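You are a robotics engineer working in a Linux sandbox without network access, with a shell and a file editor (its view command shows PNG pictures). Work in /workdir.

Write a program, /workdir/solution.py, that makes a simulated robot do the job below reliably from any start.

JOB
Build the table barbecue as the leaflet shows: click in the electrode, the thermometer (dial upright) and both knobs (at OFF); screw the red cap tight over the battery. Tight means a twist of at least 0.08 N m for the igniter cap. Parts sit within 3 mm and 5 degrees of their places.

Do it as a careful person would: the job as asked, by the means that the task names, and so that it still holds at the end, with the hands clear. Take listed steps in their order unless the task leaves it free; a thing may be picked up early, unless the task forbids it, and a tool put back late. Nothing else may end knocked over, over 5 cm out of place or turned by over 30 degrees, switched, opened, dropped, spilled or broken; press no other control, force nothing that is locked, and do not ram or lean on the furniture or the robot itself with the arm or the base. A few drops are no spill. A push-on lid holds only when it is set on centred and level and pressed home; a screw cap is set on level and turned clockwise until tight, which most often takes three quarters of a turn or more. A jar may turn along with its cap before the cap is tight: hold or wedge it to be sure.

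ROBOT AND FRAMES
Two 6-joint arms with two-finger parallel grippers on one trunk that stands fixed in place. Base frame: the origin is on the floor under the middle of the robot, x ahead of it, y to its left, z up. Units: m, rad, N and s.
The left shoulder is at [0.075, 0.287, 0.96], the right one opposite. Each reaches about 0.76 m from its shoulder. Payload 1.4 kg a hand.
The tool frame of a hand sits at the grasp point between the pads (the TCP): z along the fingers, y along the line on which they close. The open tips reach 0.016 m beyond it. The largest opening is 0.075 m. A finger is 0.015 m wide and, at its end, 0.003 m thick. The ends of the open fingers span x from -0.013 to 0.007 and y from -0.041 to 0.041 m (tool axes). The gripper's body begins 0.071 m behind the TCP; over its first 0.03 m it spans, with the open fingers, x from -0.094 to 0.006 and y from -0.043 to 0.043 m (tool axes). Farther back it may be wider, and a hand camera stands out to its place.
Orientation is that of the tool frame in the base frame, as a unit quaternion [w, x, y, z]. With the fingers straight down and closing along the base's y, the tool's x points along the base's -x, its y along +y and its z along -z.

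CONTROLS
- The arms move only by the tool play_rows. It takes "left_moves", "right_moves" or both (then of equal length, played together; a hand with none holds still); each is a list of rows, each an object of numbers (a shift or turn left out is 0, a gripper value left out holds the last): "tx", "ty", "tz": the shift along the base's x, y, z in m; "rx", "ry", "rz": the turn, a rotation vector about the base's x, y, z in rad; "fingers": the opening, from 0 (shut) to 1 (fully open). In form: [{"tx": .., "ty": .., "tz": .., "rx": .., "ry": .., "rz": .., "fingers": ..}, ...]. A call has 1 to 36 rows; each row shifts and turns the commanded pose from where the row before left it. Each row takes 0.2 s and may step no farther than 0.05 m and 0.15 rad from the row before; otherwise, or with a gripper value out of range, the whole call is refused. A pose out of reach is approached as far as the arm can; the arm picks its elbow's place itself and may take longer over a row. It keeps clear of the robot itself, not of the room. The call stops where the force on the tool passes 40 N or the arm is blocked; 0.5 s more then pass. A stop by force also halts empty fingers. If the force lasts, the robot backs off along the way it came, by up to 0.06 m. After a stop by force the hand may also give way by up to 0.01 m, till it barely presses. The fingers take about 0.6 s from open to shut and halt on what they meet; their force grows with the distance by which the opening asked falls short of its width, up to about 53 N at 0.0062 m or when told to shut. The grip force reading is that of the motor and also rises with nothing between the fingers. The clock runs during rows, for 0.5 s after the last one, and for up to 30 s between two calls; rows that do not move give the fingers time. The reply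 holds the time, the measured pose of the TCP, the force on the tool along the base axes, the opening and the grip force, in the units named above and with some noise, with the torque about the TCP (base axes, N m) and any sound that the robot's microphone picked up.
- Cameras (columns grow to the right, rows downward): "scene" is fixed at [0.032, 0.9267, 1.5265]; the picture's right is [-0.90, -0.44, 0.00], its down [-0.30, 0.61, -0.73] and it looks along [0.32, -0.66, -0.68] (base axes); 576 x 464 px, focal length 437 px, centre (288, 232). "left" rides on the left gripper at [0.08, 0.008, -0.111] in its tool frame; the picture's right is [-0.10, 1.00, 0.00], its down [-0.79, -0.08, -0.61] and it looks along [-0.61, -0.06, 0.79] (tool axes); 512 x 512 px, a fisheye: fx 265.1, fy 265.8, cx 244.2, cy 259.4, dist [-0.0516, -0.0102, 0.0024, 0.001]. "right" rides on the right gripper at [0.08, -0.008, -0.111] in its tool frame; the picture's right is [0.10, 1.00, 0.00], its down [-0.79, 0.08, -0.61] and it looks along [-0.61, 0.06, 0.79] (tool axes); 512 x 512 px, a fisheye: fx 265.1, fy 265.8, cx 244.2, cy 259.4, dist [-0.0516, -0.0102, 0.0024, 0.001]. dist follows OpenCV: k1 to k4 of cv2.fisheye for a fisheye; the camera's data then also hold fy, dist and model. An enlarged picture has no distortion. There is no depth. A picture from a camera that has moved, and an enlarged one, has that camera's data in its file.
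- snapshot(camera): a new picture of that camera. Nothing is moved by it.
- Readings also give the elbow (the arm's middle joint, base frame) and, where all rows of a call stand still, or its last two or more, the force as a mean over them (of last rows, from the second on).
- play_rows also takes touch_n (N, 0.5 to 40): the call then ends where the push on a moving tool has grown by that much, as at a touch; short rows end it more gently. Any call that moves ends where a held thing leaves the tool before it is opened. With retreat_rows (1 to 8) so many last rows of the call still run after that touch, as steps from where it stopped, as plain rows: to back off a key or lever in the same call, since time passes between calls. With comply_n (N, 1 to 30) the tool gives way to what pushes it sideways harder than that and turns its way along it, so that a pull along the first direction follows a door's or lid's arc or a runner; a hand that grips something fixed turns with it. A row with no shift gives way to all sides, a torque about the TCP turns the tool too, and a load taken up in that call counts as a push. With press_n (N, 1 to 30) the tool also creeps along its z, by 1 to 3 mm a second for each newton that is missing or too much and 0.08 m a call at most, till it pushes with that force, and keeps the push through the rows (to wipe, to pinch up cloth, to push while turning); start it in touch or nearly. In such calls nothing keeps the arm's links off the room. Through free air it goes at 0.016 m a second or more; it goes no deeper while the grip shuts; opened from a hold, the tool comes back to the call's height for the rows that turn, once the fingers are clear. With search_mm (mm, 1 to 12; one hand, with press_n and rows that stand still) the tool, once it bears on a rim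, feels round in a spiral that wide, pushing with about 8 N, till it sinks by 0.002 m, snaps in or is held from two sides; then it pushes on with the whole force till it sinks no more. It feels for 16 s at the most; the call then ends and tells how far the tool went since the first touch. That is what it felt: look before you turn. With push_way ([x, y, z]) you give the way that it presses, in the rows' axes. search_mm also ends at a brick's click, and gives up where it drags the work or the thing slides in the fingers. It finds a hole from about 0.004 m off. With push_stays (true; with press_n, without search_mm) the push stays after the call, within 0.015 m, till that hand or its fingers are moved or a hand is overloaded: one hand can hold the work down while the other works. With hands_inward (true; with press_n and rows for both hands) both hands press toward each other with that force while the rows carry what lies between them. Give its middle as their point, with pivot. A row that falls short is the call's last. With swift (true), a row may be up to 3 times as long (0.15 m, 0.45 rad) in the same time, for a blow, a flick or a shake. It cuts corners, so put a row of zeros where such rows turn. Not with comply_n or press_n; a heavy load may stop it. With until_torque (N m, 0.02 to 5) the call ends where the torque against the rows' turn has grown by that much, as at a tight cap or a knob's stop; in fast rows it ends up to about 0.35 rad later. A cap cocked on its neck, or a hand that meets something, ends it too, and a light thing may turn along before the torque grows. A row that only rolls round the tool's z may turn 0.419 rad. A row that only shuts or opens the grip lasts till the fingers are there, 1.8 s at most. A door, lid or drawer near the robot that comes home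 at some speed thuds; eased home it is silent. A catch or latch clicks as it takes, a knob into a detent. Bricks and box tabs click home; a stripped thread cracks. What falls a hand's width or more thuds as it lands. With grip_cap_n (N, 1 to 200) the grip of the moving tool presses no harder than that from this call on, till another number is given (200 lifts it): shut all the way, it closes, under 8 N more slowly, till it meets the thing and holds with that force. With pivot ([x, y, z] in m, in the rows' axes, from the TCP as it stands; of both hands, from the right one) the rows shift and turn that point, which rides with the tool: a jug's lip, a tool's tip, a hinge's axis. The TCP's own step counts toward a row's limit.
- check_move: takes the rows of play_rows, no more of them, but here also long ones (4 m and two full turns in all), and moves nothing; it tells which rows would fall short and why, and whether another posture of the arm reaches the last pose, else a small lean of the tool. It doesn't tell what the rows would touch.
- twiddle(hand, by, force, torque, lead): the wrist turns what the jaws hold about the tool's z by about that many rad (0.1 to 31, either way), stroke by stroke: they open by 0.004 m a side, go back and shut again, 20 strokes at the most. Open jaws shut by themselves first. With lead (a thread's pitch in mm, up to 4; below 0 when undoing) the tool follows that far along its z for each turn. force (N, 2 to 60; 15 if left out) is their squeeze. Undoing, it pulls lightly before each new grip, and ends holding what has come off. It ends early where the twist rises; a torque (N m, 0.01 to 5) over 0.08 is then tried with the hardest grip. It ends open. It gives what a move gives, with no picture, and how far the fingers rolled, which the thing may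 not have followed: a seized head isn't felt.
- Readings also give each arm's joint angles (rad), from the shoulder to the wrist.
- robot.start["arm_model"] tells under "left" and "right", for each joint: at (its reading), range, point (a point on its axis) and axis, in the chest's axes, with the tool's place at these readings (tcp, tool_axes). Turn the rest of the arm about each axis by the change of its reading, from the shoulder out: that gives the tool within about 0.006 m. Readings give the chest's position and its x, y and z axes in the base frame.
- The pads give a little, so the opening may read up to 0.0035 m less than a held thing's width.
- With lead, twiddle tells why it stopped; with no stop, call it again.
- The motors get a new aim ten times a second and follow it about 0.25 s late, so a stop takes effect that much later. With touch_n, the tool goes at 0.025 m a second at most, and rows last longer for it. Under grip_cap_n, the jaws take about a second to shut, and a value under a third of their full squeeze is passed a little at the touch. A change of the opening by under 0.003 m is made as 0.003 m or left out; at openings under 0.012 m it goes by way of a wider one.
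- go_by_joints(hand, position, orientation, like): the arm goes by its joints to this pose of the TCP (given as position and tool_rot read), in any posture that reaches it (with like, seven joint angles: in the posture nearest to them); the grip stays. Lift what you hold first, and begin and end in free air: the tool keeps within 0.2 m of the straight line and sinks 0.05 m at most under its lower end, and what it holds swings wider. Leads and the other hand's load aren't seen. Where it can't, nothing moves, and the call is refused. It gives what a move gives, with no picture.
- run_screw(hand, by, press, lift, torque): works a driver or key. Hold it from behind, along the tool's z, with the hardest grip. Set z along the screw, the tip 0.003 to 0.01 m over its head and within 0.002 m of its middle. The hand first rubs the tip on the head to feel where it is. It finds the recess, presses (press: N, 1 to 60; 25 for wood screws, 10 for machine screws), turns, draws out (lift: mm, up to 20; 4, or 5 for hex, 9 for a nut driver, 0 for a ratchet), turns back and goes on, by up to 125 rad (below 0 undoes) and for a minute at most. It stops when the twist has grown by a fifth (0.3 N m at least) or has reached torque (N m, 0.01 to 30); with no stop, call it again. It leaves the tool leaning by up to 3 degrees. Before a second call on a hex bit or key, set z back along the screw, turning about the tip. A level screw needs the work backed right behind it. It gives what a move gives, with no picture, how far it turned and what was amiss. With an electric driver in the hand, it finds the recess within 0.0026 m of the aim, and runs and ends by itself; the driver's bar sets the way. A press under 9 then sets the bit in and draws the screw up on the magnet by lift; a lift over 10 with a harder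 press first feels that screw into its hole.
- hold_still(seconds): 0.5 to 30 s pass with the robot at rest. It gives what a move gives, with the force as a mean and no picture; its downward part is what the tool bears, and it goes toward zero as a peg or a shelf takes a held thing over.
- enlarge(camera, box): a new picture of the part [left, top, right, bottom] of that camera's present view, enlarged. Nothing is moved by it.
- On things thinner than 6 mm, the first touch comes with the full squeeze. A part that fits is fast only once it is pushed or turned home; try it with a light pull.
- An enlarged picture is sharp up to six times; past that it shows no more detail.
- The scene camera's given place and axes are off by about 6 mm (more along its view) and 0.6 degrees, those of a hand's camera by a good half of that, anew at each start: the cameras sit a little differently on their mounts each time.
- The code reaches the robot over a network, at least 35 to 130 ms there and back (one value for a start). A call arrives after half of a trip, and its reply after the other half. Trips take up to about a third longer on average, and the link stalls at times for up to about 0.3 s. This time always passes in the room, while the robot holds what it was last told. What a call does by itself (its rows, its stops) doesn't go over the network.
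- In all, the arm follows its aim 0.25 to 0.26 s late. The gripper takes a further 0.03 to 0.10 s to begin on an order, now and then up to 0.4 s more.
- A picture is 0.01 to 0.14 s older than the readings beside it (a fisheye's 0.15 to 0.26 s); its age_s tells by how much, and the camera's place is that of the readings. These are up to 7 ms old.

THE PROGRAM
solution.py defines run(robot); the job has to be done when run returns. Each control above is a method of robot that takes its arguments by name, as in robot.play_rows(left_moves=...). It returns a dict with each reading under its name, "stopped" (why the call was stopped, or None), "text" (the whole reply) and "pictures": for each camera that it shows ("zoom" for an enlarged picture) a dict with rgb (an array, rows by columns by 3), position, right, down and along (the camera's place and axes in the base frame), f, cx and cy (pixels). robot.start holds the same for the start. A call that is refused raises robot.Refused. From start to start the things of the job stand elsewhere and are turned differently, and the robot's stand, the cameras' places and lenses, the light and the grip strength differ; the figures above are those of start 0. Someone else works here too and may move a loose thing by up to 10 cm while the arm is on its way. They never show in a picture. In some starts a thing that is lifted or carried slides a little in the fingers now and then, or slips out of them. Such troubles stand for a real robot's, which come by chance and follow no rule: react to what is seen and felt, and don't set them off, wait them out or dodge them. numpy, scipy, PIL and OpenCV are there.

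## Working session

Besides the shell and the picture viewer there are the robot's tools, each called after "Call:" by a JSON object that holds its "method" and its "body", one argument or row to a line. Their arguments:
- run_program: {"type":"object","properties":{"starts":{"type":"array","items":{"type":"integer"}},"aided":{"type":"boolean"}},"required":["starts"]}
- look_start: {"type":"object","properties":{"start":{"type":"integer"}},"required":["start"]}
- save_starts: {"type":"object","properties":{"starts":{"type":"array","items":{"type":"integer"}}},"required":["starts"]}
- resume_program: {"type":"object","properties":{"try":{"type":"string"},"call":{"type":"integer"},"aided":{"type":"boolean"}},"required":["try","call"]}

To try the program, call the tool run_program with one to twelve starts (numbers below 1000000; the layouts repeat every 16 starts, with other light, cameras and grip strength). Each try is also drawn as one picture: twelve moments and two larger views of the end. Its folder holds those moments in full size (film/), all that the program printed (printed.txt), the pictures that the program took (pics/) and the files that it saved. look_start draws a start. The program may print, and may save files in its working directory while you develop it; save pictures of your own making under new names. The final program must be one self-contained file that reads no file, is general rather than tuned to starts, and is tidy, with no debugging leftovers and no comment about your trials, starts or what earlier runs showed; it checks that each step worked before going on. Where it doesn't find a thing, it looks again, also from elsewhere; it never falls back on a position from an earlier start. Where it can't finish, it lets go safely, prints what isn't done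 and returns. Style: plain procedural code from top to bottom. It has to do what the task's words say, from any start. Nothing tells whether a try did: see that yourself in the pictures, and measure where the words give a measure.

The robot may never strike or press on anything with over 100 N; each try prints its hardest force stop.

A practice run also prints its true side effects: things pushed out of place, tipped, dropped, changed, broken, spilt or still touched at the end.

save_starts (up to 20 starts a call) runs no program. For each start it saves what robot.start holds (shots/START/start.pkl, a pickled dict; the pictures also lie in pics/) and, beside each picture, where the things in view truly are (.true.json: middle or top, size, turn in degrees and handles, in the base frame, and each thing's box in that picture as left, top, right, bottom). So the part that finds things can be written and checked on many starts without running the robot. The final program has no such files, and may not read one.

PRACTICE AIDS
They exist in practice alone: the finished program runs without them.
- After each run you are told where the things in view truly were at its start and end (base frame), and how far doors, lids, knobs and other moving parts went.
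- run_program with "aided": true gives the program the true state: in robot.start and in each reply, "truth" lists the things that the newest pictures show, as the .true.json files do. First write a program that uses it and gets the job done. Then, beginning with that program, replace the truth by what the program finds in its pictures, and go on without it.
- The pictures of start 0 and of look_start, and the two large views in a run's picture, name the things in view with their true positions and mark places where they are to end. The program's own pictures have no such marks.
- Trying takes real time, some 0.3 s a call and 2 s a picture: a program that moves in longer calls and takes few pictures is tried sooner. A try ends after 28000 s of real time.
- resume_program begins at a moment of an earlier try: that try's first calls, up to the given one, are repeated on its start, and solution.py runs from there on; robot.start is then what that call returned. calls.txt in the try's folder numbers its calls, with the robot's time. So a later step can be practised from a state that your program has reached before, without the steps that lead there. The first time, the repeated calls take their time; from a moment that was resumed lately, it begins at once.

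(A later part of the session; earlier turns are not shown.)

```bash
cd /workdir && cat src/k_handle.py
```

```text
# ---------------------------------------------------------------- taking and laying down

SEATED = doubt(1, 1, 1, 1)


def look_at(name, hand):
    """A wide picture for the surroundings and the thing; whether it is where it is believed to be."""
    lens = picture(hand)
    take_bearings(lens)
    return observe(name, lens)


def look_closely(name, hand):
    return observe(name, picture(hand, corners_of(name)))


def opening_for(name, plan):
    """The widest opening, up to the usual one, that the neighbours leave room for."""
    tools, bodies = (where(name) @ plan["tool"])[None], obstacles(name)
    gaps = plan["width"] + np.linspace(kind_of(name)["slack"], 7 * MM, 4)
    return gaps[np.argmin([hand_crowding(tools, gap, bodies)[0] + 0.15 * k for k, gap in enumerate(gaps)])]


def way_up(name, T):
    """The way out for open fingers: plumb, unless the jaws slant."""
    return unit(UP - T[2, 1] * T[:3, 1]) if name in FALLEN or abs(T[2, 1]) > 0.3 and not holder_of(name) else UP


def way_out(hand, T, lift, gap, name):
    """Two poses that lead from T into the open: a little up, then up and aside if there is more room that way."""
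    dots, bodies, up = hand_at(gap)["shell"]["dots"], obstacles(name), way_up(name, T)
    if holder_of(name):
        dots = np.vstack([dots, carry(NODES[name]["T"], kind_of(name)["shell"]["dots"][::2])])
    first = shift(*up * min(lift, 0.02 if holder_of(name) else 0.012)) @ T
    asides = [(0, 0)] + [(r * np.cos(a), r * np.sin(a)) for r in (0.008, 0.018) for a in np.arange(8) * np.pi / 4]
    ends = np.array([shift(x, y, lift) @ shift(*0.03 * up * (1, 1, 0)) @ T for x, y in asides])
    room = np.minimum(clearance(carry(ends, dots), bodies, 0.012), clearance(carry((first + ends) / 2, dots), bodies, 0.012))
    reach = np.minimum(arm_room(hand, joints_for(hand, ends)), 0.1)
    return first, ends[np.argmax(room + 0.2 * reach - 0.25 * norm(np.array(asides)))]


def confirm(name, hand):
    """Looks at a thing and at its neighbours."""
    lens = picture(hand)
    take_bearings(lens)
    if not any([observe(name, lens), look_closely(name, hand)]):
        lose(name)
        raise Trouble("it is not where it was")
    check_places(lens, name, "firebox")


def look_over(name, hand):
    travel(hand, view_of(hand, middle_of(name), distances=(0.24, 0.3)))
    confirm(name, hand)


def check_ends(name, lens, lead):
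    """The electrode's two ends, and the cup's top and bottom, can only be told apart from close by."""
    flip = shift(0, 0, 0.024 if name == "electrode" else 0.0226) @ pose(rot_x(np.pi))
    kept, flipped = (sight(name, lens, where(name) @ T, doubt(2, 1, 0.3, 3), 3, 1)["score"] for T in (np.eye(4), flip))
    if flipped > kept + lead:
        NODES[name]["T"] = NODES[name]["T"] @ flip
        loosen(name, NODES[name]["wander"])
        if name == "cup":
            FALLEN.add(name)
        raise Trouble("it lies the other way round")


def grasp(name, plan):
    """Shuts the fingers on a thing; gives up, and says so, where a closer look shows that the plan does not suit."""
    hand, gap = plan["hand"], opening_for(name, plan)
    pad = carry(inverse(plan["tool"]), plan["point"])[None]

    def approach():
        T = standing(name) @ plan["tool"]
        return (T,) + way_out(hand, T, lift_at(where(name)), gap, name)

    def cost():
        costs = hold_costs(plan["tool"][None], np.array([plan["width"]]), standing(name)[None], obstacles(name))
        return costs[HANDS.index(hand), 0, 0]

    planned = cost()
    travel(hand, approach()[2], gap=gap)
    for first in (True, False):
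        confirm(name, hand)
        if LOST or cost() > planned + 2.5:
            return False
        home_in(hand, approach()[2], pad, 2.5 * MM, tries=3)
        glide(hand, approach()[1], 0.2, wait=2)
        lens = picture(hand, corners_of(name))
        if observe(name, lens) is not False or not first:
            break
        glide(hand, approach()[2], 0.2, wait=2)
    if name == "electrode" or name == "cup" and times_lost(name) and tilt_of(where(name)) < 1:
        check_ends(name, lens, 0.04 if name == "electrode" else 0.22)
    T, low, _ = approach()
    home_in(hand, low, pad, 1.2 * MM, 3 * DEG, 2 * DEG, 3)
    if norm(offset_to(hand, low, pad)[:2]) > 6 * MM:
        raise Trouble("something is in the hand's way")
    lower(hand, T, pad, 0.004, way_up(name, T))
    if offset_to(hand, T, pad)[2] < -6 * MM:
        raise Trouble("the hand does not get down to it")
    set_fingers(hand, 0, kind_of(name)["squeeze"])
    if abs(ARMS[hand]["gap"] - plan["width"]) > 5 * MM:
        loosen(name, NODES[name]["wander"])
        raise Trouble("the fingers missed it")
    note_grip(name, hand, plan)
    return True


def take(name, plan):
    hand = plan["hand"]
    if not grasp(name, plan):
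        return False
    for T in way_out(hand, where(hand), lift_at(where(name)), ARMS[hand]["gap"], name):
        glide(hand, T, 0.25, wait=2)
    check_load(name, picture(hand, corners_of(name)))
    return True


def find_marks(name, hand):
    """Turns what is believed of a round thing about its axis to where its marks are seen, and tells whether they are."""
    node, lens = NODES[name], picture(hand, corners_of(name))
    observe(name, lens)
    turn = turn_to_marks(name, lens, where(name))
    if turn is None:
        return False
    node["T"] = node["T"] @ turn
    if holder_of(name):
        node["point"] = carry(inverse(turn), node["point"])
    loosen(name, np.r_[0, 0, 0, node["T"][:3, 2] * 2 * DEG][:, None])
    observe(name, lens)
    return True


def note_grip(name, hand, plan):
    """The jaws centre and square what they hold; it can still slide and turn between the pads."""
    T = inverse(where(hand)) @ where(name)
    point = carry(T, plan["point"]) * (1, 0, 1)
    R = rot(np.cross(T[:3, :3] @ plan["tool"][:3, 1], (0, 1, 0))) @ T[:3, :3]
    T = pose(R, point - R @ plan["point"])
    arm = lever(T[:3, 3] - point)
    NODES[name]["origin"] = [("table", NODES[name]["T"], 1.0)] * (NODES[name]["parent"] == "table" and name not in FALLEN)
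    FALLEN.discard(name)
    set_node(name, hand, T, arm @ np.diag([MM, 0.5 * MM, MM, 1.5 * DEG, 2 * DEG, 1.5 * DEG]), point=plan["point"], seat=None,
             astray=False, width=plan["width"], wander=arm @ np.diag([2 * MM, 0.3 * MM, 2 * MM, DEG, 4 * DEG, DEG]))


def check_load(name, lens):
    """Looks at the held thing; if it is in plain view but not as it was held, it is sought in all the ways that it can
    swing or roll between the pads."""
    hand, node = holder_of(name), NODES[name]
    if observe(name, lens) is not False:
        return
    if share_in_view(name, lens) < 0.65 * share_in_view(name, lens, [(hand_at(ARMS[hand]["gap"])["mesh"], where(hand))]):
        return
    axes = [np.eye(3)[1]] + [node["T"][:3, k] for k, kind_name in enumerate(("hood", "burner")) if node["kind"] == kind_name]
    pivot, spread = carry(node["T"], node["point"]), 1.5 * both(where(hand)[:3, :3]) @ node["wander"]
    swings = [where(hand) @ pose(rot(a * axis), pivot) @ shift(*-pivot) @ node["T"]
              for axis in axes for a in np.arange(-56, 57, 8) * DEG]
    best = max((sight(name, lens, T, spread, 1) for T in swings), key=lambda result: result["score"] * min(result["count"], 80))
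    if best["score"] < (0.33 if name == "hood" else 0.38):
        node["astray"] = True
        raise Trouble("it has shifted in the fingers")
    set_node(name, hand, inverse(where(hand)) @ best["T"], node["wander"])
    take_fit(name, hand + " camera", best, mesh_error(name, hand + " camera"))


def let_go(name, hand, host, slack):
    if holder_of(name):
        reparent(name, host)
    set_fingers(hand, NODES[name]["width"] + slack)
    loosen(name, SEATED)
    NODES[name]["wander"] = 2 * SEATED
    for T in way_out(hand, where(hand), lift_at(where(name)), ARMS[hand]["gap"], name):
        glide(hand, T, 0.15, wait=2)


def tool_for(name, host, seat, height):
    """The tool's pose that holds the thing this high over a seat in the host's frame."""
    return raised(where(host) @ seat, height) @ inverse(NODES[name]["T"])


def set_down(name, host, seat):
    """Stands the held thing on a flat place; if it is let go askew, or not as it was believed to be held, it has to be
    looked for again."""
    hand, astray, foot = holder_of(name), NODES[name]["astray"], NODES[name]["T"][None, :3, 3]
    askew = min(abs(tilt_of(seat) - tilt_of(rest)) for rest in kind_of(name)["rests"]) > 2 * DEG
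    travel(hand, tool_for(name, host, seat, 0.03))
    lens = picture(hand)
    take_bearings(lens)
    if not astray:
        if not askew:
            check_load(name, lens)
        home_in(hand, tool_for(name, host, seat, 0.03), foot, 3 * MM, tries=2)
        glide(hand, tool_for(name, host, seat, 0.007), 0.2, wait=2)
    lower(hand, tool_for(name, host, seat, -0.002 if askew else -0.008), foot, 0.004 if astray else 0.002)
    if askew or astray:
        FALLEN.add(name)
        let_go(name, hand, host, 0.02)
        return lose(name, True)
    let_go(name, hand, host, 9 * MM)
    T = NODES[name]["T"]
    T = pose(rot(np.cross(T[:3, :3] @ seat[2, :3], UP)) @ T[:3, :3], (T[0, 3], T[1, 3], seat[2, 3]))
    set_node(name, host, T, doubt(3, 0.1, 0.1, 3), wander=WANDERS.get(name, ON_TABLE))
    confirm(name, hand)


def push_aside(name, push):
    hand, tip, back = push["hand"], np.array([(0, 0, 0.014)]), shift(0, 0, -0.04)
    kind_of(name)["pushes"] += 1
    look_over(name, hand)
    if LOST:
        return
    travel(hand, where(name) @ push["tools"][0] @ back, gap=0.0)
    look_at(name, hand)
    start, end = where(name) @ push["tools"]
    home_in(hand, start @ back, tip, 2 * MM, tries=3)
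    glide(hand, start @ shift(0, 0, -0.012), 0.2, wait=2)
    lower(hand, start @ shift(0, 0, 0.005 * push["pressed"]), tip, 0.004, -start[:3, 2])
    glide(hand, end, 0.08, wait=2, **dict(press_n=4, push_way=[0, 0, -1]) if push["pressed"] else {})
    set_node(name, "table", inverse(where("table")) @ shift(*push["move"]) @ where(name), doubt(4, 0.1, 0.1, 5))
    glide(hand, shift(*-4 * MM * unit(push["move"])) @ end @ back, 0.2, wait=2)
    look_over(name, hand)


# ---------------------------------------------------------------- putting in

PROBES = MM * np.array([(0, 0), (0, 0), (0, 1), (0, -1), (1.3, 0), (-1.3, 0), (2.5, 0), (-2.5, 0)])


def look_at_seat(name, seat, closely=True):
    """Looks at the held part and at what it goes into; tells whether that was in its place."""
    hand, host = holder_of(name), host_of(name)
    lens = picture(hand)
    seen = take_bearings(lens) if host == "firebox" else observe(host, lens)
    if closely and kind_of(name)["shell"]["high"][1] < 0.03:
        lens = picture(hand, corners_of(name))
    check_load(name, lens)
    return seen


def line_up(name, seat, height, tolerance, lean):
    """Looks and corrects in turn until the held part is over its seat."""
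    hand, twist = holder_of(name), rule_of(name)["twist"]
    for turn in range(4):
        look_at_seat(name, seat, closely=turn == 0)
        aim, foot = tool_for(name, host_of(name), seat, height), NODES[name]["T"][None, :3, 3]
        if home_in(hand, aim, foot, tolerance * (1 + turn / 5), lean, twist, 3):
            return


def seat_error(name, seat):
    return step_to(seat, inverse(where(host_of(name))) @ where(name))


def come_to_gate(name, seat, lift):
    """Brings the held part from above, where it is best seen, through the narrow places to just over its seat."""
    hand, host, rule = holder_of(name), host_of(name), rule_of(name)
    line_up(name, seat, lift, 2 * MM, 1.2 * DEG)
    for height in rule["narrows"]:
        glide(hand, tool_for(name, host, seat, height), 0.2, wait=2)
        line_up(name, seat, height, MM, 2.5 * DEG)
        lower(hand, tool_for(name, host, seat, rule["gate"] + MM), NODES[name]["T"][None, :3, 3], 0.004)
    if not len(rule["narrows"]):
        glide(hand, tool_for(name, host, seat, rule["gate"] + MM), 0.2, wait=2)


def feed_in(name, seat):
    """Lowers the held part into its seat. Where it comes to rest on a rim, it is lifted and tried a little aside;
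    where a rim has held up one end, it is brought in anew, away from that end."""
    hand, host, rule = holder_of(name), host_of(name), rule_of(name)
    lift = max(lift_at(where(host) @ seat), rule["gate"] + 0.008)
    above = np.array([tool_for(name, host, seat, lift + extra) for extra in (0.03, 0.02, 0.01, 0)])
    travel(hand, above[np.argmin(reach_costs(above, 0)[HANDS.index(hand)] + np.arange(4))])
    if look_at_seat(name, seat, False) is False and host == "firebox":
        raise Trouble("the firebox is not where it was")
    glide(hand, tool_for(name, host, seat, lift), 0.2, wait=2)
    come_to_gate(name, seat, lift)
    across, away = (inverse(where(host)) @ where(hand))[:2, 1], np.zeros(2)
    for ahead, aside in PROBES:
        tried = shift(*away + aside * across + ahead * across[::-1] * (1, -1), 0) @ seat
        for leeway in (2.5 * MM, 3 * MM, 1.0):
            line_up(name, tried, rule["gate"], 0.65 * MM, 2.5 * DEG)
            foot = NODES[name]["T"][None, :3, 3]
            if lower(hand, tool_for(name, host, tried, 0 if rule["drop"] or name == "cap" else -4 * MM), foot, leeway=leeway):
                break
        look_at_seat(name, seat)
        height, lean = seat_error(name, seat)[2], np.cross(seat_error(name, seat)[3:], UP)[:2]
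        tipped = norm(lean) > 4 * DEG and kind_of(name)["shell"]["high"][1] > 0.03
        if height < rule["home"] and not tipped and norm(seat_error(name, seat)[:2]) < 5.5 * MM:
            return
        if tipped:
            away = np.clip(away + 1.2 * MM * unit(lean), -3 * MM, 3 * MM)
            glide(hand, raised(where(hand), max(lift - height, 0)), 0.15, wait=2)
            come_to_gate(name, shift(*away, 0) @ seat, lift)
        elif height < rule["gate"] - 7 * MM:
            glide(hand, raised(where(hand), rule["gate"] + 5 * MM - height), 0.1)
            glide(hand, tool_for(name, host, seat, rule["gate"] + MM), 0.1)
        else:
            shove(hand, foot, max(rule["gate"] - height, 3 * MM) * UP)
    raise Trouble("it does not go in")


def square_up(name, seat):
    """Stands the held part upright on the axis of its seat, as high and as turned as it is."""
    error, host = seat_error(name, seat), host_of(name)
    upright = seat @ spin(yaw_of(inverse(where(host) @ seat) @ where(name)))
    home_in(holder_of(name), tool_for(name, host, upright, error[2] + MM), NODES[name]["T"][None, :3, 3], MM, 1.5 * DEG, 3 * DEG, 4)


def press_home(name, seat):
    hand, force = holder_of(name), rule_of(name)["press"]
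    for push in (force, 1.4 * force, 1.5 * force):
        if push > force:
            square_up(name, seat)
        RIG["heard"] = ""
        play(hand, [{}] * 15, press_n=push, push_way=[0, 0, -1])
        play(hand, [{}] * 6, press_n=1, push_way=[0, 0, -1])
        if "snap" in RIG["heard"]:
            return
        look_at_seat(name, seat)
    if seat_error(name, seat)[2] > 1.5 * MM:
        raise Trouble("it does not click")
```

```bash
cd /workdir && cat src/g_motion.py src/e_arm.py
```

```text
# ---------------------------------------------------------------- moving an arm

RIG = {"heard": "", "surveyed": False, "daring": 0.0}
SLAB = shell([block(0, 0, 2000, 2000, -500, 0, "table")], 9000)
TRUNK = shell([block(30, 0, 135, 440, 760, 858, "hand"), block(-55, 0, 45, 45, 840, 1600, "hand")]
              + [lathe([(66, 840), (66, 1000)], "hand", 60, y, sides=12) for y in (-300, 300)], 9000)
CUPBOARD = shell([block(-107, -841, 160, 350, 453, 1200, "green"), block(-192, -841, 35, 330, 437, 453, "white"),
                  block(-287, -841, 20, 60, 480, 650, "steel")], 9000)
UNKNOWN_ROOM = shell([block(830, -600, 500, 450, 1150, 2000, "table"), block(1000, 0, 550, 2000, 0, 2000, "table")], 9000)
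TABLETOP = np.array([(x, y, 0) for x in (-0.488, 0.06) for y in (-0.5, 0.485)])
UNSEEN = 0.11
PARKED = {"left": pose(pointing(0.8), (0.22, 0.48, 0.97)), "right": pose(pointing(-0.8), (0.23, -0.49, 0.89))}


class Trouble(Exception):
    """A step did not go as planned."""


def call(control, **arguments):
    try:
        reply = getattr(RIG["robot"], control)(**arguments)
    except RIG["robot"].Refused as refusal:
        raise Trouble(f"the robot refused a move: {refusal}")
    note_readings(reply)
    RIG["heard"] += " " + (reply.get("heard") or "")
    return reply


def row_of(step):
    return dict(zip(("tx", "ty", "tz", "rx", "ry", "rz"), np.asarray(step, float).tolist()))


def play(hand, rows, **options):
    """Plays rows, in as many calls as it takes, and tells why they were stopped, if they were."""
    for first in range(0, len(rows), 36):
        stopped, load = call("play_rows", **{hand + "_moves": rows[first:first + 36]}, **options)["stopped"], load_of(hand)
        if stopped:
            ARMS[hand]["heading"] = np.zeros(6)
        if load and ("left the tool" in (stopped or "") or ARMS[hand]["gap"] < NODES[load]["width"] - 6 * MM):
            lose(load, True)
            raise Trouble("it slipped out")
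        if stopped:
            return stopped
    return None


def set_fingers(hand, gap, squeeze=200, wait=1):
    play(hand, [{"fingers": float(np.clip(gap / WIDEST, 0, 1))}] + [{}] * wait, grip_cap_n=squeeze)


def drive(hand, path, pace=1.0, wait=1, **options):
    """Goes through these true joint angles; each joint is led by as much as its friction holds it back."""
    arm, commands = ARMS[hand], []
    heading, before = arm["heading"], arm["heading"]
    for k, q in enumerate(path):
        if k:
            ahead = path[min(k + 3, len(path) - 1)] - path[k - 1]
            heading = np.where(abs(ahead) > 0.3 * FRICTION, np.sign(ahead), heading)
        commands.append(forward(hand, q - joint_errors(hand, q)[0] + (heading - before) * arm["friction"]))
    arm["heading"] = heading
    rows, last = [], commands[0]
    for T, following in zip(commands[1:], commands[2:] + [None]):
        if following is None or row_share(step_to(last, following)) > pace:
            step = step_to(last, T)
            count = 1 + int(row_share(step) / pace)
            rows += [row_of(step / count)] * count
            last = T
    return play(hand, rows + [{}] * wait, **options)


def row_share(step):
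    return max(norm(step[:3]) / 0.045, norm(step[3:]) / 0.14)


def straight(hand, aim):
    """The joint angles along a straight line of the tool; NaN where it is out of reach."""
    start = where(hand)
    step = step_to(start, aim)
    return joints_for(hand, np.array([nudge(start, step * t) for t in np.linspace(0, 1, 2 + int(4 * row_share(step)))]))


def glide(hand, aim, pace=0.5, **options):
    path = straight(hand, aim)
    if np.isnan(path).any():
        raise Trouble("out of reach")
    return drive(hand, path, pace, **options)


def offset_to(hand, aim, points):
    """The shift that takes the middle of these points of the tool to where the aim puts it."""
    return (carry(aim, points) - carry(where(hand), points)).mean(0)


def shove(hand, points, move, wrist=(0, 0, 0)):
    """A short move of these points of the tool by the three big joints, while the wrist's joints turn as given.

    What a joint falls short by when it turns back teaches its friction."""
    arm, q, step = ARMS[hand], true_joints(hand), np.r_[0.0, 0, 0, wrist]
    goal = carry(forward(hand, q), points).mean(0) + move
    for _ in range(4):
        point = carry(forward(hand, q + step), points).mean(0)
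        step[:3] += np.linalg.solve(joint_motion(hand, q + step, point)[:3, :3], goal - point)
    if norm(point - goal) > MM or arm_room(hand, q + step) < -0.12:
        raise Trouble("out of reach")
    heading, before, force = arm["heading"], arm["encoders"] + arm["lag"], arm["force"]
    drive(hand, [q, q + step], 0.4, 2)
    if norm(arm["force"] - force) < 6:
        short = (step - arm["encoders"] - arm["lag"] + before) * arm["heading"] * (arm["heading"] * heading < 0)
        arm["friction"] = np.clip(arm["friction"] + 0.2 * short, 0.2 * FRICTION, 3 * FRICTION)


def wrist_turns(hand, aim, lean, twist):
    """What the wrist's joints have to turn by, as far as the arm has room for it, leaving out what is within this
    lean, or this twist about the vertical."""
    q, path = true_joints(hand), straight(hand, aim)
    fine = arm_room(hand, path) > min(arm_room(hand, q) - 0.015, 0.02)
    step = path[max(np.argmin(np.r_[fine, False]) - 1, 0)] - q
    left = np.r_[0, 0, 0, np.where(abs(step[3:5]) < lean * np.array([1, 0.6]), step[3:5], 0), 0]
    about_vertical = joint_motion(hand, q, aim[:3, 3])[5]
    if abs(about_vertical[5]) > 0.4:
        step[5] += about_vertical @ left / about_vertical[5]
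    return (step - left)[3:] * (1, 1, abs(step[5]) > twist)


def home_in(hand, aim, points, tolerance, lean=2 * DEG, twist=1.5 * DEG, tries=6):
    """Small corrections until the tool is at the aim; tells whether it was there already. Height counts less."""
    for turn in range(tries):
        move, wrist = offset_to(hand, aim, points), wrist_turns(hand, aim, lean, twist)
        if norm(move * (1, 1, 0.35)) < tolerance and not wrist.any():
            return turn == 0
        shove(hand, points, move * np.interp(norm(move), (MM, 4 * MM), (0.7, 0.95)), 0.9 * wrist)
    return False


def lower(hand, aim, points, stride=0.0025, up=UP, leeway=1.0):
    """Goes down in short strides that also take out the drift, till it is at the aim or comes to rest on something.

    The wrist, which sticks most, is kept still over the first of them; if they drift beyond the leeway, it gives up."""
    arm, stalls, behind, spent = ARMS[hand], 0, 0.0, np.zeros(3)
    free, start = arm["force"] @ up + 3, -offset_to(hand, aim, points) @ up
    while stalls < 2 and arm["force"] @ up < free + 4:
        move = offset_to(hand, aim, points)
        height = -move @ up
        if height < 0.7 * MM:
            return True
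        if height > start - 8 * MM and norm(move + height * up) > leeway:
            return False
        down = min(stride, height + 0.5 * MM)
        aside = (np.clip(spent + 0.6 * (move + height * up), -3 * MM, 3 * MM) - spent) * (stalls == 0)
        spent += aside
        level = shift(*(height - down) * up) @ aim
        wrist = wrist_turns(hand, level, 3 * DEG, 2 * DEG)
        bend = (straight(hand, level)[-1] - true_joints(hand))[3]
        if not wrist[0] and bend * arm["heading"][3] > 0 and height < start - 7 * MM:
            wrist[0] = np.clip(bend, -4.5 * down, 4.5 * down)
        shove(hand, points, aside - down * up, wrist)
        sunk = height + offset_to(hand, aim, points) @ up
        stalls = stalls + 1 if sunk < 0.4 * down else 0
        behind = max(behind + down - sunk, 0) * (sunk < 0.8 * down)
        if not behind:
            free = arm["force"] @ up
    if behind > 2 * MM:
        shove(hand, points, (behind - 2 * MM) * up)
    return True


def room_bodies():
    """The wall that the leaflet's stand is backed against, and the cupboard that hangs on it."""
    if not things("stand"):
        return [(UNKNOWN_ROOM, np.eye(4))]
    return [(SLAB, where("stand") @ pose(rot_y(-np.pi / 2), (0.055, 0, 0))), (CUPBOARD, where("stand"))]


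def within_table(points):
    """How far these points lie inside the edge of the table."""
    local = carry(inverse(where("stand")), points)[..., :2]
    return np.minimum(local - TABLETOP[0, :2], TABLETOP[-1, :2] - local).min(-1)


def obstacles(*apart):
    """All that stands in the room, but for these things and what the hands carry."""
    bodies = [(kind_of(name)["shell"], where(name)) for name in things() if name not in apart and not holder_of(name)]
    return bodies + room_bodies() + [(TRUNK, np.eye(4))] + [(SLAB, raised(where("table"), UNSEEN))] * (not RIG["surveyed"])


def surroundings(hand):
    """All that an arm has to keep clear of when it travels."""
    return obstacles() + [(SLAB, where("table")), (hand_at(ARMS[other(hand)]["gap"])["shell"], where(other(hand)))]


def arm_dots(hand, postures):
    """Dots on the hand, on what it carries and round the wrist and the forearm, for each posture."""
    dots = hand_at(ARMS[hand]["gap"])["shell"]["dots"][::2]
    load = load_of(hand)
    if load:
        held = kind_of(load)["shell"]["dots"]
        dots = np.vstack([dots, carry(NODES[load]["T"], held[::1 + len(held) // 300])])
    ball = unit(np.array(list(itertools.product((-1, 0, 1), repeat=3)), float))[::2]
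    result = []
    for q in postures:
        points, axes, T = arm_chain(hand, q)
        motor = points[4] - np.outer((0.03, 0.055), axes[4]) * SIDE[hand]
        result.append(np.vstack([carry(T, dots), forearm_points(hand, q), (motor[:, None] + 0.033 * ball).reshape(-1, 3)]))
    return np.array(result)


def route(hand, goal, margin):
    """Joint angles along a free way to this posture: direct, or else from two random trees that grow together."""
    start, bodies = true_joints(hand), surroundings(hand)
    reach = np.array([0.5, 0.5, 0.4, 0.25, 0.2, 0.15])
    ends = [(q, clearance(arm_dots(hand, [q]), bodies)[0]) for q in (start, goal)]

    def between(a, b):
        return np.linspace(a, b, 2 + int(norm((b - a) * reach) / 0.01))

    def free(postures, growth):
        needed = np.min([min(room * 0.75, room - MM) + growth * norm((postures - q) * reach) for q, room in ends], 0)
        return (clearance(arm_dots(hand, postures), bodies, margin + MM) >= np.minimum(needed, margin)).all()

    def open_way(a, b, growth=0.15):
        """Near its ends a way may be as tight as they are."""
        postures = between(a, b)[1:]
        return all(free(postures[k::4], growth) for k in (2, 0, 1, 3) if k < len(postures))

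    def over(q, height):
        """A posture with the tool at least this high, drawn in towards the shoulder if it has to be."""
        T = forward(hand, q)
        inward = unit((arm_base(hand) - T[:3, 3]) * (1, 1, 0))
        ups = joints_for(hand, np.array([shift(*inward * d) @ raised(T, max(height - T[2, 3], 0)) for d in np.arange(8) / 100]))
        return ups[np.argmax(np.minimum(arm_room(hand, ups), 0.06))]

    way = [start, goal] if open_way(start, goal) else None
    for height in table_height() + np.arange(0.06, 0.3, 0.02):
        a, b = over(start, height), over(goal, height)
        if not way and arm_room(hand, np.array([a, b])).min() > 0 and open_way(a, b):
            way = [start, a, b, goal] if open_way(start, a, 0.02) and open_way(b, goal, 0.02) else None
    pick = np.random.default_rng(0)
    trees = [[[start]], [[goal]]]
    for turn in range(500):
        if way:
            break
        own, far = trees[turn % 2], trees[1 - turn % 2]
        towards = start + pick.random() * (goal - start) + pick.standard_normal(6) * 0.5 - (0, 0.3, 0, 0, 0, 0)
        branch = min(own, key=lambda chain: norm((chain[-1] - towards) * reach))
        step = towards - branch[-1]
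        q = branch[-1] + step * min(1, pick.choice((0.02, 0.06, 0.15)) / norm(step * reach))
        if arm_room(hand, q) > 0.04 and open_way(branch[-1], q):
            own.append(branch + [q])
            facing = min(far, key=lambda chain: norm((chain[-1] - q) * reach))
            if open_way(q, facing[-1]):
                way = (own[-1] + facing[::-1])[::-1 if turn % 2 else 1]
    if not way:
        if margin < 0.01:
            raise Trouble("no free way")
        return route(hand, goal, margin * 0.6)
    legs, k = [], 0
    while k < len(way) - 1:
        last = next(j for j in range(len(way) - 1, k, -1) if j == k + 1 or open_way(way[k], way[j]))
        legs.append(between(way[k], way[last]))
        k = last
    return legs


def arm_room(hand, q):
    return joint_room(q - ARMS[hand]["errors"][ZEROS])


def follow(hand, leg, wait):
    """Goes along one leg of a route, and tells whether the arm was stopped. Through tight places it feels its way
    bit by bit, and takes out the drift before each bit."""
    tight, k = clearance(arm_dots(hand, leg), surroundings(hand), 0.02) < 0.011, 1
    while k < len(leg):
        count = np.argmax(np.r_[tight[k:] != tight[k], True])
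        if tight[k]:
            count, pace, options = min(count, 4), 0.2, dict(wait=2, touch_n=15)
            home_in(hand, forward(hand, leg[k - 1]), np.zeros((1, 3)), 2 * MM, tries=2)
        else:
            pace, options = 0.6 if load_of(hand) else 0.9, dict(wait=wait if k + count == len(leg) else 2)
        if drive(hand, np.vstack([true_joints(hand), leg[k:k + count]]), pace, **options):
            return True
        k += count
    return False


def travel(hand, aim, alone=True, gap=None):
    """Takes the tool to a pose in free air; the other arm first gets out of the way. A heavy load makes the arm sag."""
    if alone and norm(where(other(hand))[:3, 3] - PARKED[other(hand)][:3, 3]) > 0.04:
        travel(other(hand), PARKED[other(hand)], False)
    goal, load = joints_for(hand, aim), load_of(hand)
    if arm_room(hand, goal) < 0:
        raise Trouble("out of reach")
    if gap is not None:
        set_fingers(hand, gap, wait=0)
    legs = route(hand, goal, 0.035 if load and (load == "hood" or NODES[load]["astray"]) else 0.02)
    if any(follow(hand, leg, 3 if leg is legs[-1] else 1) for leg in legs):
        raise Trouble("the arm met something on its way")
    if row_share(step_to(where(hand), aim)) > (0.9 if load == "hood" else 0.6):
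        raise Trouble("the arm fell short")


# ---------------------------------------------------------------- the arms

HANDS = ("left", "right")
FRICTION = np.array([0.11, 0.27, 0.08, 0.5, 0.42, 0.45]) * DEG
ARMS = {hand: dict(errors=np.zeros(18), heading=np.zeros(6), flank=np.zeros(6), lag=np.zeros(6), friction=FRICTION)
        for hand in HANDS}
ZEROS, SAG, SLOP, FOOT = slice(0, 6), slice(6, 9), slice(9, 15), slice(15, 18)
SIDE = {"left": -1.0, "right": 1.0}
JOINT_LOW = np.array([-2.583, -1.536, 0.035, -1.536, 0.035, -2.059])
JOINT_HIGH = np.array([3.019, 2.059, 3.054, 1.536, 3.107, 2.059])
SHOULDER, UPPER_ARM, FOREARM, WRIST = 0.02, 0.264, np.array([-0.06, 0, 0.245]), 0.074
WRIST_TO_TCP = np.array([0.044, 0, 0.1663])
FOREARM_OUTLINE = [(-112, 35), (-112, 18), (-75, -8), (-40, -35), (0, -40), (-25, 90), (-30, 180), (-22, 245), (-60, 282),
                   (-102, 262), (-104, 215), (-92, 175), (-92, 110), (-100, 60), (-112, 35)]
FOREARM_DOTS = MM * np.array([(x, y, z) for a, b in itertools.pairwise(np.array(FOREARM_OUTLINE))
                              for x, z in np.linspace(a, b, 1 + int(norm(a - b) / 22), False) for y in (-35, 0, 35)])


def other(hand):
    return HANDS[hand == "left"]


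def arm_base(hand):
    return np.array([0.06, -0.3 * SIDE[hand], 0.96]) + ARMS[hand]["errors"][FOOT]


def arm_chain(hand, q):
    """A point on each joint's axis, the axes and the tool's pose."""
    s = SIDE[hand]
    R1 = rot_z(s * q[0])
    R4 = R1 @ rot_y(q[1] + q[2] + q[3])
    R5 = R4 @ rot_x(s * q[4])
    R = R5 @ rot_y(q[5]) @ [[1, 0, 0], [0, 0, s], [0, -s, 0]]
    points = np.cumsum([arm_base(hand), R1[:, 0] * SHOULDER, (R1 @ rot_y(q[1]))[:, 2] * UPPER_ARM,
                        R1 @ rot_y(q[1] + q[2]) @ FOREARM, R4[:, 2] * WRIST, np.zeros(3)], 0)
    axes = np.array([s * UP, R1[:, 1], R1[:, 1], R1[:, 1], s * R4[:, 0], R5[:, 1]])
    return points, axes, pose(R, points[5] + R @ WRIST_TO_TCP)


def forward(hand, q):
    return arm_chain(hand, q)[2]


def joint_motion(hand, q, point):
    """The step of a point of the tool (in the base frame) for a turn of each joint."""
    points, axes, _ = arm_chain(hand, q)
    return np.vstack([np.cross(axes, point - points).T, axes.T])


def joints_for(hand, T):
    """Joint angles (elbow up) for one tool pose or a stack of them; NaN where the arm is too short."""
    s = SIDE[hand]
    R = T[..., :3, :3]
    w = T[..., :3, 3] - R @ WRIST_TO_TCP - arm_base(hand)
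    swing = np.arctan2(w[..., 1], w[..., 0])
    c, n = np.cos(swing)[..., None], np.sin(swing)[..., None]
    outward, sideways = c * R[..., 0, :] + n * R[..., 1, :], c * R[..., 1, :] - n * R[..., 0, :]
    q5 = np.arccos(np.clip(s * sideways[..., 2], -1, 1))
    q6 = np.arctan2(s * sideways[..., 0], sideways[..., 1])
    pitch = np.arctan2(outward[..., 2], R[..., 2, 2]) % (2 * np.pi)
    r = np.hypot(w[..., 0], w[..., 1]) - SHOULDER - WRIST * np.sin(pitch)
    u = w[..., 2] - WRIST * np.cos(pitch)
    fore = norm(FOREARM)
    cosine = (r * r + u * u - UPPER_ARM ** 2 - fore ** 2) / (2 * UPPER_ARM * fore)
    bend = np.arccos(np.where(abs(cosine) < 1, cosine, np.nan))
    q2 = np.arctan2(r, u) - np.arctan2(fore * np.sin(bend), UPPER_ARM + fore * np.cos(bend))
    q3 = bend + np.arctan2(-FOREARM[0], FOREARM[2])
    return np.stack([s * swing, q2, q3, pitch - q2 - q3, q5, q6], -1)


def forearm_points(hand, q):
    """Dots on the forearm and on the beak of its elbow, for one posture or a stack of them."""
    x, y, z = FOREARM_DOTS.T
    upper, fore, swing = q[..., 1:2], q[..., 1:2] + q[..., 2:3], SIDE[hand] * q[..., :1]
    out = SHOULDER + UPPER_ARM * np.sin(upper) + x * np.cos(fore) + z * np.sin(fore)
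    up = UPPER_ARM * np.cos(upper) + z * np.cos(fore) - x * np.sin(fore)
    return arm_base(hand) + np.stack([out * np.cos(swing) - y * np.sin(swing), out * np.sin(swing) + y * np.cos(swing), up], -1)


def joint_room(q):
    """How far (rad) a posture is from the nearest joint stop and from a straight elbow."""
    room = np.minimum(np.minimum(q - JOINT_LOW, JOINT_HIGH - q).min(-1), (q[..., 2] - 0.5) / 2)
    return np.where(np.isnan(room), -1, room)
```

```bash
cd /workdir && cat src/m_job.py src/l_turn.py
```

```text
# ---------------------------------------------------------------- the job

ATTEMPTS = 7
LAID = ("cup", "burner", "tent", "grate", "hood")
STARTED = ("cap", "thermometer")
IN_SEAT = doubt(0.7, 0.4, 0.5, 0.6)


def seat_miss(name, seat):
    """How far a part is from its seat, as a share of the 3 mm and 5 degrees that are allowed."""
    facts, T = kind_of(name), inverse(where(host_of(name))) @ where(name)
    middle = (facts["shell"]["low"] + facts["shell"]["high"]) / 2 * UP
    turned_by = min(norm(step_to(S, T)[3:]) for S in alike(facts, seat))
    return max(norm(carry(T, middle) - carry(seat, middle)) / (3 * MM),
               (tilt_of(T) if facts["turns"] == ROUND else turned_by) / (5 * DEG))


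def check_layer(kind_name, hand, newest=None):
    """Looks at the seated parts of a kind; one that does not sit right has to be done again. Tells whether all showed."""
    lens, shown = picture(hand), True
    take_bearings(lens)
    for name in things(kind_name):
        if NODES[name]["seat"] is None:
            continue
        if name != newest and share_in_view(name, lens) < 0.4:
            shown = False
            continue
        seen = observe(name, lens, tries=10)
        if (name == newest or not seen) and look_closely(name, hand):
            seen = True
        if not seen and observe(name, lens, 2, 12, 0.33 if kind_name == "grate" else 0.42) is False:
            lose(name, True)
        elif seat_miss(name, NODES[name]["seat"]) > 1:
            NODES[name]["seat"] = None
    return shown


def check_seated(name, hand):
    """Looks at a part that was let go at its seat, and at its fellows."""
    kind_name = NODES[name]["kind"]
    if not check_layer(kind_name, hand, name) and all(kind != kind_name for kind, _ in open_seats()):
        travel(hand, view_of(hand, middle_of("firebox")))
        check_layer(kind_name, hand)
    if name not in things() or NODES[name]["seat"] is None:
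        raise Trouble("it does not sit right")


def make_fast(name, seat, release):
    """Turns and presses home the held part, which stands in its seat, and lets go; tells whether it is done.

    The cap and the thermometer are left standing where one grip is not enough or something goes wrong."""
    hand, host = holder_of(name), host_of(name)
    try:
        done = name != "thermometer" or set_upright(name, seat)
        if done and rule_of(name)["press"]:
            press_home(name, seat)
        if name == "cap":
            screw_tight(name, release)
    except Trouble:
        if name in STARTED and name in things():
            let_go(name, hand, host, 7 * MM)
        raise
    let_go(name, hand, host, 7 * MM)
    if done:
        rest = min(alike(kind_of(name), seat), key=lambda T: norm(step_to(T, seat if name in STARTED else release)[3:]))
        set_node(name, host, rest, IN_SEAT, wander=3 * SEATED, seat=seat)
        RIG["daring"] = 0.0
    if rule_of(name)["press"] or name == "cap":
        look_at(name, hand)
    else:
        check_seated(name, hand)
    return done


def started(name, seat):
    """Whether a part that is not to be pulled out again stands in its seat already."""
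    if name not in STARTED or NODES[name]["parent"] != host_of(name):
        return False
    error = seat_error(name, seat)
    return norm(error[:2]) < 4 * MM and error[2] < 17 * MM and tilt_of(where(name)) < 12 * DEG


def pick_up(name, seat):
    """Takes a loose part, or pushes it aside or rights it first; returns the plan if it holds the part now."""
    plan = plan_move(name, seat)
    direct = plan["cramped"] if plan["cost"] < NEVER else NEVER
    fetch = plan_fetch(name) if name in FALLEN or direct >= NEVER else dict(cost=NEVER)
    best = min(direct, fetch["cost"] + 4)
    if best > 3.5 + 8 * (name in FALLEN) and NODES[name]["parent"] == "table" and middle_of(name)[2] < table_height() + 0.03:
        push = plan_push(name)
        if push["cost"] < min(best - 2 * kind_of(name)["pushes"], NEVER) - 1.5:
            return push_aside(name, push)
    if best >= NEVER:
        RIG["daring"] = min(RIG["daring"] + 0.35, 1)
        if name in FALLEN:
            lose(name)
        else:
            scan_from(HANDS[int(middle_of(name)[1] < -0.03)], middle_of(name), CHANCE.uniform(-0.6, 0.6))
        raise Trouble("there is no way to hold it")
    if best < direct:
        if take(name, fetch):
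            set_down(name, *plan_rest(name))
        return None
    if not plan["seated"] and plan["host"] == "table":
        scan_from(plan["hand"], (where("table") @ plan["pose"])[:3, 3], 0.0)
        if LOST:
            return None
    RIG["grip"] = plan
    if not take(name, plan):
        return None
    if plan["seated"] and NODES[name]["kind"] in MARKS:
        find_marks(name, plan["hand"])
        return plan_move(name, seat)
    return plan


def fit_part(name, seat):
    """Brings one part to its seat, by way of a push or a new grip where that is needed, unless it has to be sought."""
    for _ in range(9):
        if LOST or name not in things():
            return
        if started(name, seat):
            RIG["grip"] = plan = plan_turn(name, seat)
            if plan["cost"] >= NEVER:
                raise Trouble("there is no way to turn it")
            if grasp(name, plan) and make_fast(name, seat, seat):
                return
            continue
        plan = plan_move(name, seat) if holder_of(name) else pick_up(name, seat)
        if not plan:
            continue
        if plan["cost"] >= NEVER:
            set_down(name, *plan_rest(name))
        elif plan["seated"]:
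            feed_in(name, plan["pose"])
            if make_fast(name, seat, plan["pose"]):
                return
        else:
            set_down(name, plan["host"], plan["pose"])
    raise Trouble("no grip brings it to its seat")


def choose_part(kind_name, seat):
    """The part for a seat: one that is under way already, or else the handiest."""
    def loose():
        return [name for name in things(kind_name) if NODES[name]["seat"] is None]

    if LOST or not loose() or not things("firebox"):
        search(["firebox"] + names_of(kind_name) * (not loose()))
    if not loose() or not things("firebox"):
        raise Trouble("it is not to be found")
    names = [name for name in loose() if NODES[name]["parent"] != "table" or name in FALLEN] or loose()
    return names[0] if len(names) == 1 else min(names, key=lambda name: plan_move(name, seat)["cost"])


def back_off(hand):
    """Opens a hand that holds nothing, and lifts it clear of what is near."""
    if not load_of(hand):
        set_fingers(hand, ARMS[hand]["gap"] + 0.008)
    for _ in range(5):
        above = raised(where(hand), 0.02)
        dots = arm_dots(hand, [true_joints(hand)])
        if dots[0, :, 2].min() > table_height() + 0.14 or not arm_room(hand, joints_for(hand, above)) > 0.02:
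            return
        if clearance(dots + 0.02 * UP, room_bodies())[0] < 0.01 or glide(hand, above, 0.2, wait=0):
            return


def recover(kind_name, attempt):
    """After a mishap the grip that was tried is shunned, and the robot backs off and takes its bearings anew."""
    plan = RIG.pop("grip", None)
    if plan:
        facts = KINDS[kind_name]
        near = np.array([norm(step_to(T, facts["tools"][plan["way"]]) * (9, 9, 9, 1, 1, 1)) < 0.15 for T in facts["tools"]])
        facts["shunned"][HANDS.index(plan["hand"]), near] += 1.0
    hand = max(HANDS, key=lambda hand: norm(where(hand)[:3, 3] - PARKED[hand][:3, 3]))
    back_off(hand)
    if not LOST and things("firebox") and load_of(hand) != "hood":
        scan_from(hand, middle_of("firebox"), 0.3 * attempt * (-1) ** attempt)
        laid = [NODES[name]["kind"] for kind in LAID for name in things(kind) if NODES[name]["seat"] is not None]
        if laid and laid[-1] != "hood":
            check_layer(laid[-1], hand)
    if load_of(hand) and (attempt % 2 or NODES[load_of(hand)]["astray"]):
        set_down(load_of(hand), *plan_rest(load_of(hand)))


def open_seats():
    """The seats that are still empty, in the leaflet's order; of those for one kind, the far ones come first."""
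    ahead = where("firebox")[0, :3] if "firebox" in NODES else np.zeros(3)
    return [(kind_name, seat) for kind_name, rule in SEATS.items()
            for seat in sorted(rule["seats"], key=lambda seat: -round(ahead[0]) * seat[0, 3])
            if not any(np.array_equal(NODES[name]["seat"], seat) for name in things(kind_name))]


def assemble():
    """Fills seat after seat; a mishap is followed by a new attempt, till one kind of part has had too many."""
    mishaps = dict.fromkeys(SEATS, 0)
    for _ in range(80):
        if not open_seats():
            return
        kind_name, seat = open_seats()[0]
        try:
            fit_part(choose_part(kind_name, seat), seat)
            RIG.pop("grip", None)
        except Exception as trouble:
            print(f"{kind_name}: {trouble}")
            try:
                recover(kind_name, mishaps[kind_name])
            except Exception as further:
                print(f"{kind_name}: {further}")
            mishaps[kind_name] += 1
            if mishaps[kind_name] >= ATTEMPTS + len(SEATS[kind_name]["seats"]):
                return


def clear_hands():
    for hand in sorted(HANDS, key=lambda hand: -norm(where(hand)[:3, 3] - PARKED[hand][:3, 3])):
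        for step in (back_off, lambda hand: load_of(hand) and set_down(load_of(hand), *plan_rest(load_of(hand))),
                     lambda hand: travel(hand, PARKED[hand], False)):
            try:
                step(hand)
            except Exception as trouble:
                print(f"{hand} hand: {trouble}")


def run(robot):
    RIG["robot"] = robot
    describe_kinds()
    begin_belief(robot.start)
    for hand in HANDS:
        find_own_fingers(hand, dict(ARMS[hand]["lens"], hand=hand))
    try:
        find_stand()
        survey((0, 0.5, -0.5), set(missing()) - {"rack"})
        RIG["surveyed"] = True
        assemble()
    except Exception as trouble:
        print(trouble)
    clear_hands()
    undone = [kind_name for kind_name, _ in open_seats()]
    print("Not done: " + ", ".join(undone) if undone else "The barbecue is built.")
# ---------------------------------------------------------------- turning what stands in its seat

THREAD = 2 * MM
TIGHT = 0.13


def orbit(name, tool, angles):
    """The poses of a tool when it has gone round the upright axis of a thing by these angles."""
    point = where(name)[:3, 3]
    return np.array([shift(*point) @ spin(a) @ shift(*-point) @ tool for a in angles])


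def free_turn(name, hand, tool, wanted):
    """How much of a turn round the thing the arm has room for, starting from this pose."""
    angles = np.linspace(0, wanted, 2 + int(abs(wanted) / 0.05))
    tools = orbit(name, tool, angles)
    q = joints_for(hand, tools)
    dots = hand_at(ARMS[hand]["gap"] + 0.004)["shell"]["dots"]
    reach = np.minimum(arm_room(hand, q) / 0.07, arm_room(hand, joints_for(hand, raised(tools, 0.035))) / 0.03)
    room = np.minimum(reach, clearance(carry(tools, dots), obstacles(name)) / 0.002)
    fine = (room >= min(room[0], 1)) & (clearance(forearm_points(hand, np.nan_to_num(q)), room_bodies()) > 0.01)
    return angles[max(np.argmin(np.r_[fine, False]) - 1, 0)]


def go_round(name, hand, angle, sink=0.0, pace=0.7):
    shares = np.linspace(0, 1, 2 + int(abs(angle) / 0.03))
    tools = orbit(name, where(hand), angle * shares)
    tools[:, 2, 3] -= sink * shares
    if drive(hand, joints_for(hand, tools), pace, 2):
        raise Trouble("the hand was stopped while it turned")


def reach_back(name, hand, grip, angle):
    """Opens, goes back round the thing and lines up on it again; grip is the tool's pose in the thing's frame."""
    set_fingers(hand, NODES[name]["width"] + 0.012)
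    go_round(name, hand, free_turn(name, hand, where(hand), angle))
    for _ in range(2):
        observe(host_of(name), picture(hand))
        aim = where(name) @ grip
        aim = orbit(name, aim, [yaw_of(where(hand) @ inverse(aim))])[0]
        if home_in(hand, aim, inverse(grip)[None, :3, 3], MM, 2 * DEG, 9 * DEG, 3):
            break


def screw_tight(name, seat):
    """Turns the cap clockwise, stroke by stroke, till it resists with more than the twist that the leaflet asks for."""
    hand, arm = holder_of(name), ARMS[holder_of(name)]
    grip = pose(pointing(0), (0, 0, 0.024))
    set_node(name, "firebox", raised(seat, 0.003), doubt(0.3, 1, 0.5, 0), wander=doubt(0.3, 1, 0.5, 0))
    readings = []
    for stroke in range(36):
        room = -free_turn(name, hand, where(hand), -2.1 if stroke else -1.05)
        steps = int(np.ceil(room / 0.45))
        for step in range(steps):
            go_round(name, hand, -room / steps, THREAD * room / steps / (2 * np.pi))
            readings.append(arm["torque"][2])
            if len(readings) > 6 and np.median(readings[-3:]) > np.percentile(readings, 30) + TIGHT:
                return
        reach_back(name, hand, grip, 2.1)
        set_fingers(hand, 0, 30)
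        if abs(arm["gap"] - NODES[name]["width"]) > 4 * MM:
            raise Trouble("the fingers missed it")
    raise Trouble("it does not get tight")


def turn_wanted(name, seat):
    """How far the thermometer has to be turned; the cap always goes on clockwise."""
    return -2.0 if name == "cap" else -yaw_of(inverse(where(host_of(name)) @ seat) @ where(name))


def plan_turn(name, seat):
    """The grip on a round part in its seat from which it can be turned farthest the way it has to go."""
    facts, wanted = kind_of(name), turn_wanted(name, seat)
    standing = spin(yaw_of(inverse(where(host_of(name)) @ seat) @ where(name)))
    costs = seat_stop(name, seat @ standing, facts["tools"], facts["widths"], obstacles(name))["costs"]
    steps = np.arange(2 + int(abs(wanted) / (2 * np.pi) * ROUND))
    worst = np.maximum.accumulate([np.roll(costs, -k if wanted > 0 else k, 2) for k in steps])
    short = steps[-1] - steps
    total = (worst + (facts["costs"] + facts["shunned"])[..., None]).T + 0.5 * short + REGRIP * (short > 0) + 30 * (steps == 0)
    start, way, side, _ = np.unravel_index(total.argmin(), total.shape)
    return dict(hand=HANDS[side], tool=spin(2 * np.pi * start / ROUND) @ facts["tools"][way], point=facts["points"][way],
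                width=facts["widths"][way], way=way, cost=total.min())


def set_upright(name, seat):
    """Turns the thermometer in its grommet as far as this grip allows, and tells whether its dial came upright."""
    hand = holder_of(name)
    for turn in range(7):
        if not find_marks(name, hand):
            raise Trouble("its dial is not to be seen")
        wanted = turn_wanted(name, seat)
        room = free_turn(name, hand, where(hand), wanted)
        if abs(wanted) >= 1.5 * DEG and abs(room) >= min(0.5 * abs(wanted), 0.1):
            go_round(name, hand, room)
        elif tilt_of(where(name)) > 3 * DEG and turn < 4:
            square_up(name, seat)
        else:
            break
    return abs(turn_wanted(name, seat)) < 2.5 * DEG
```

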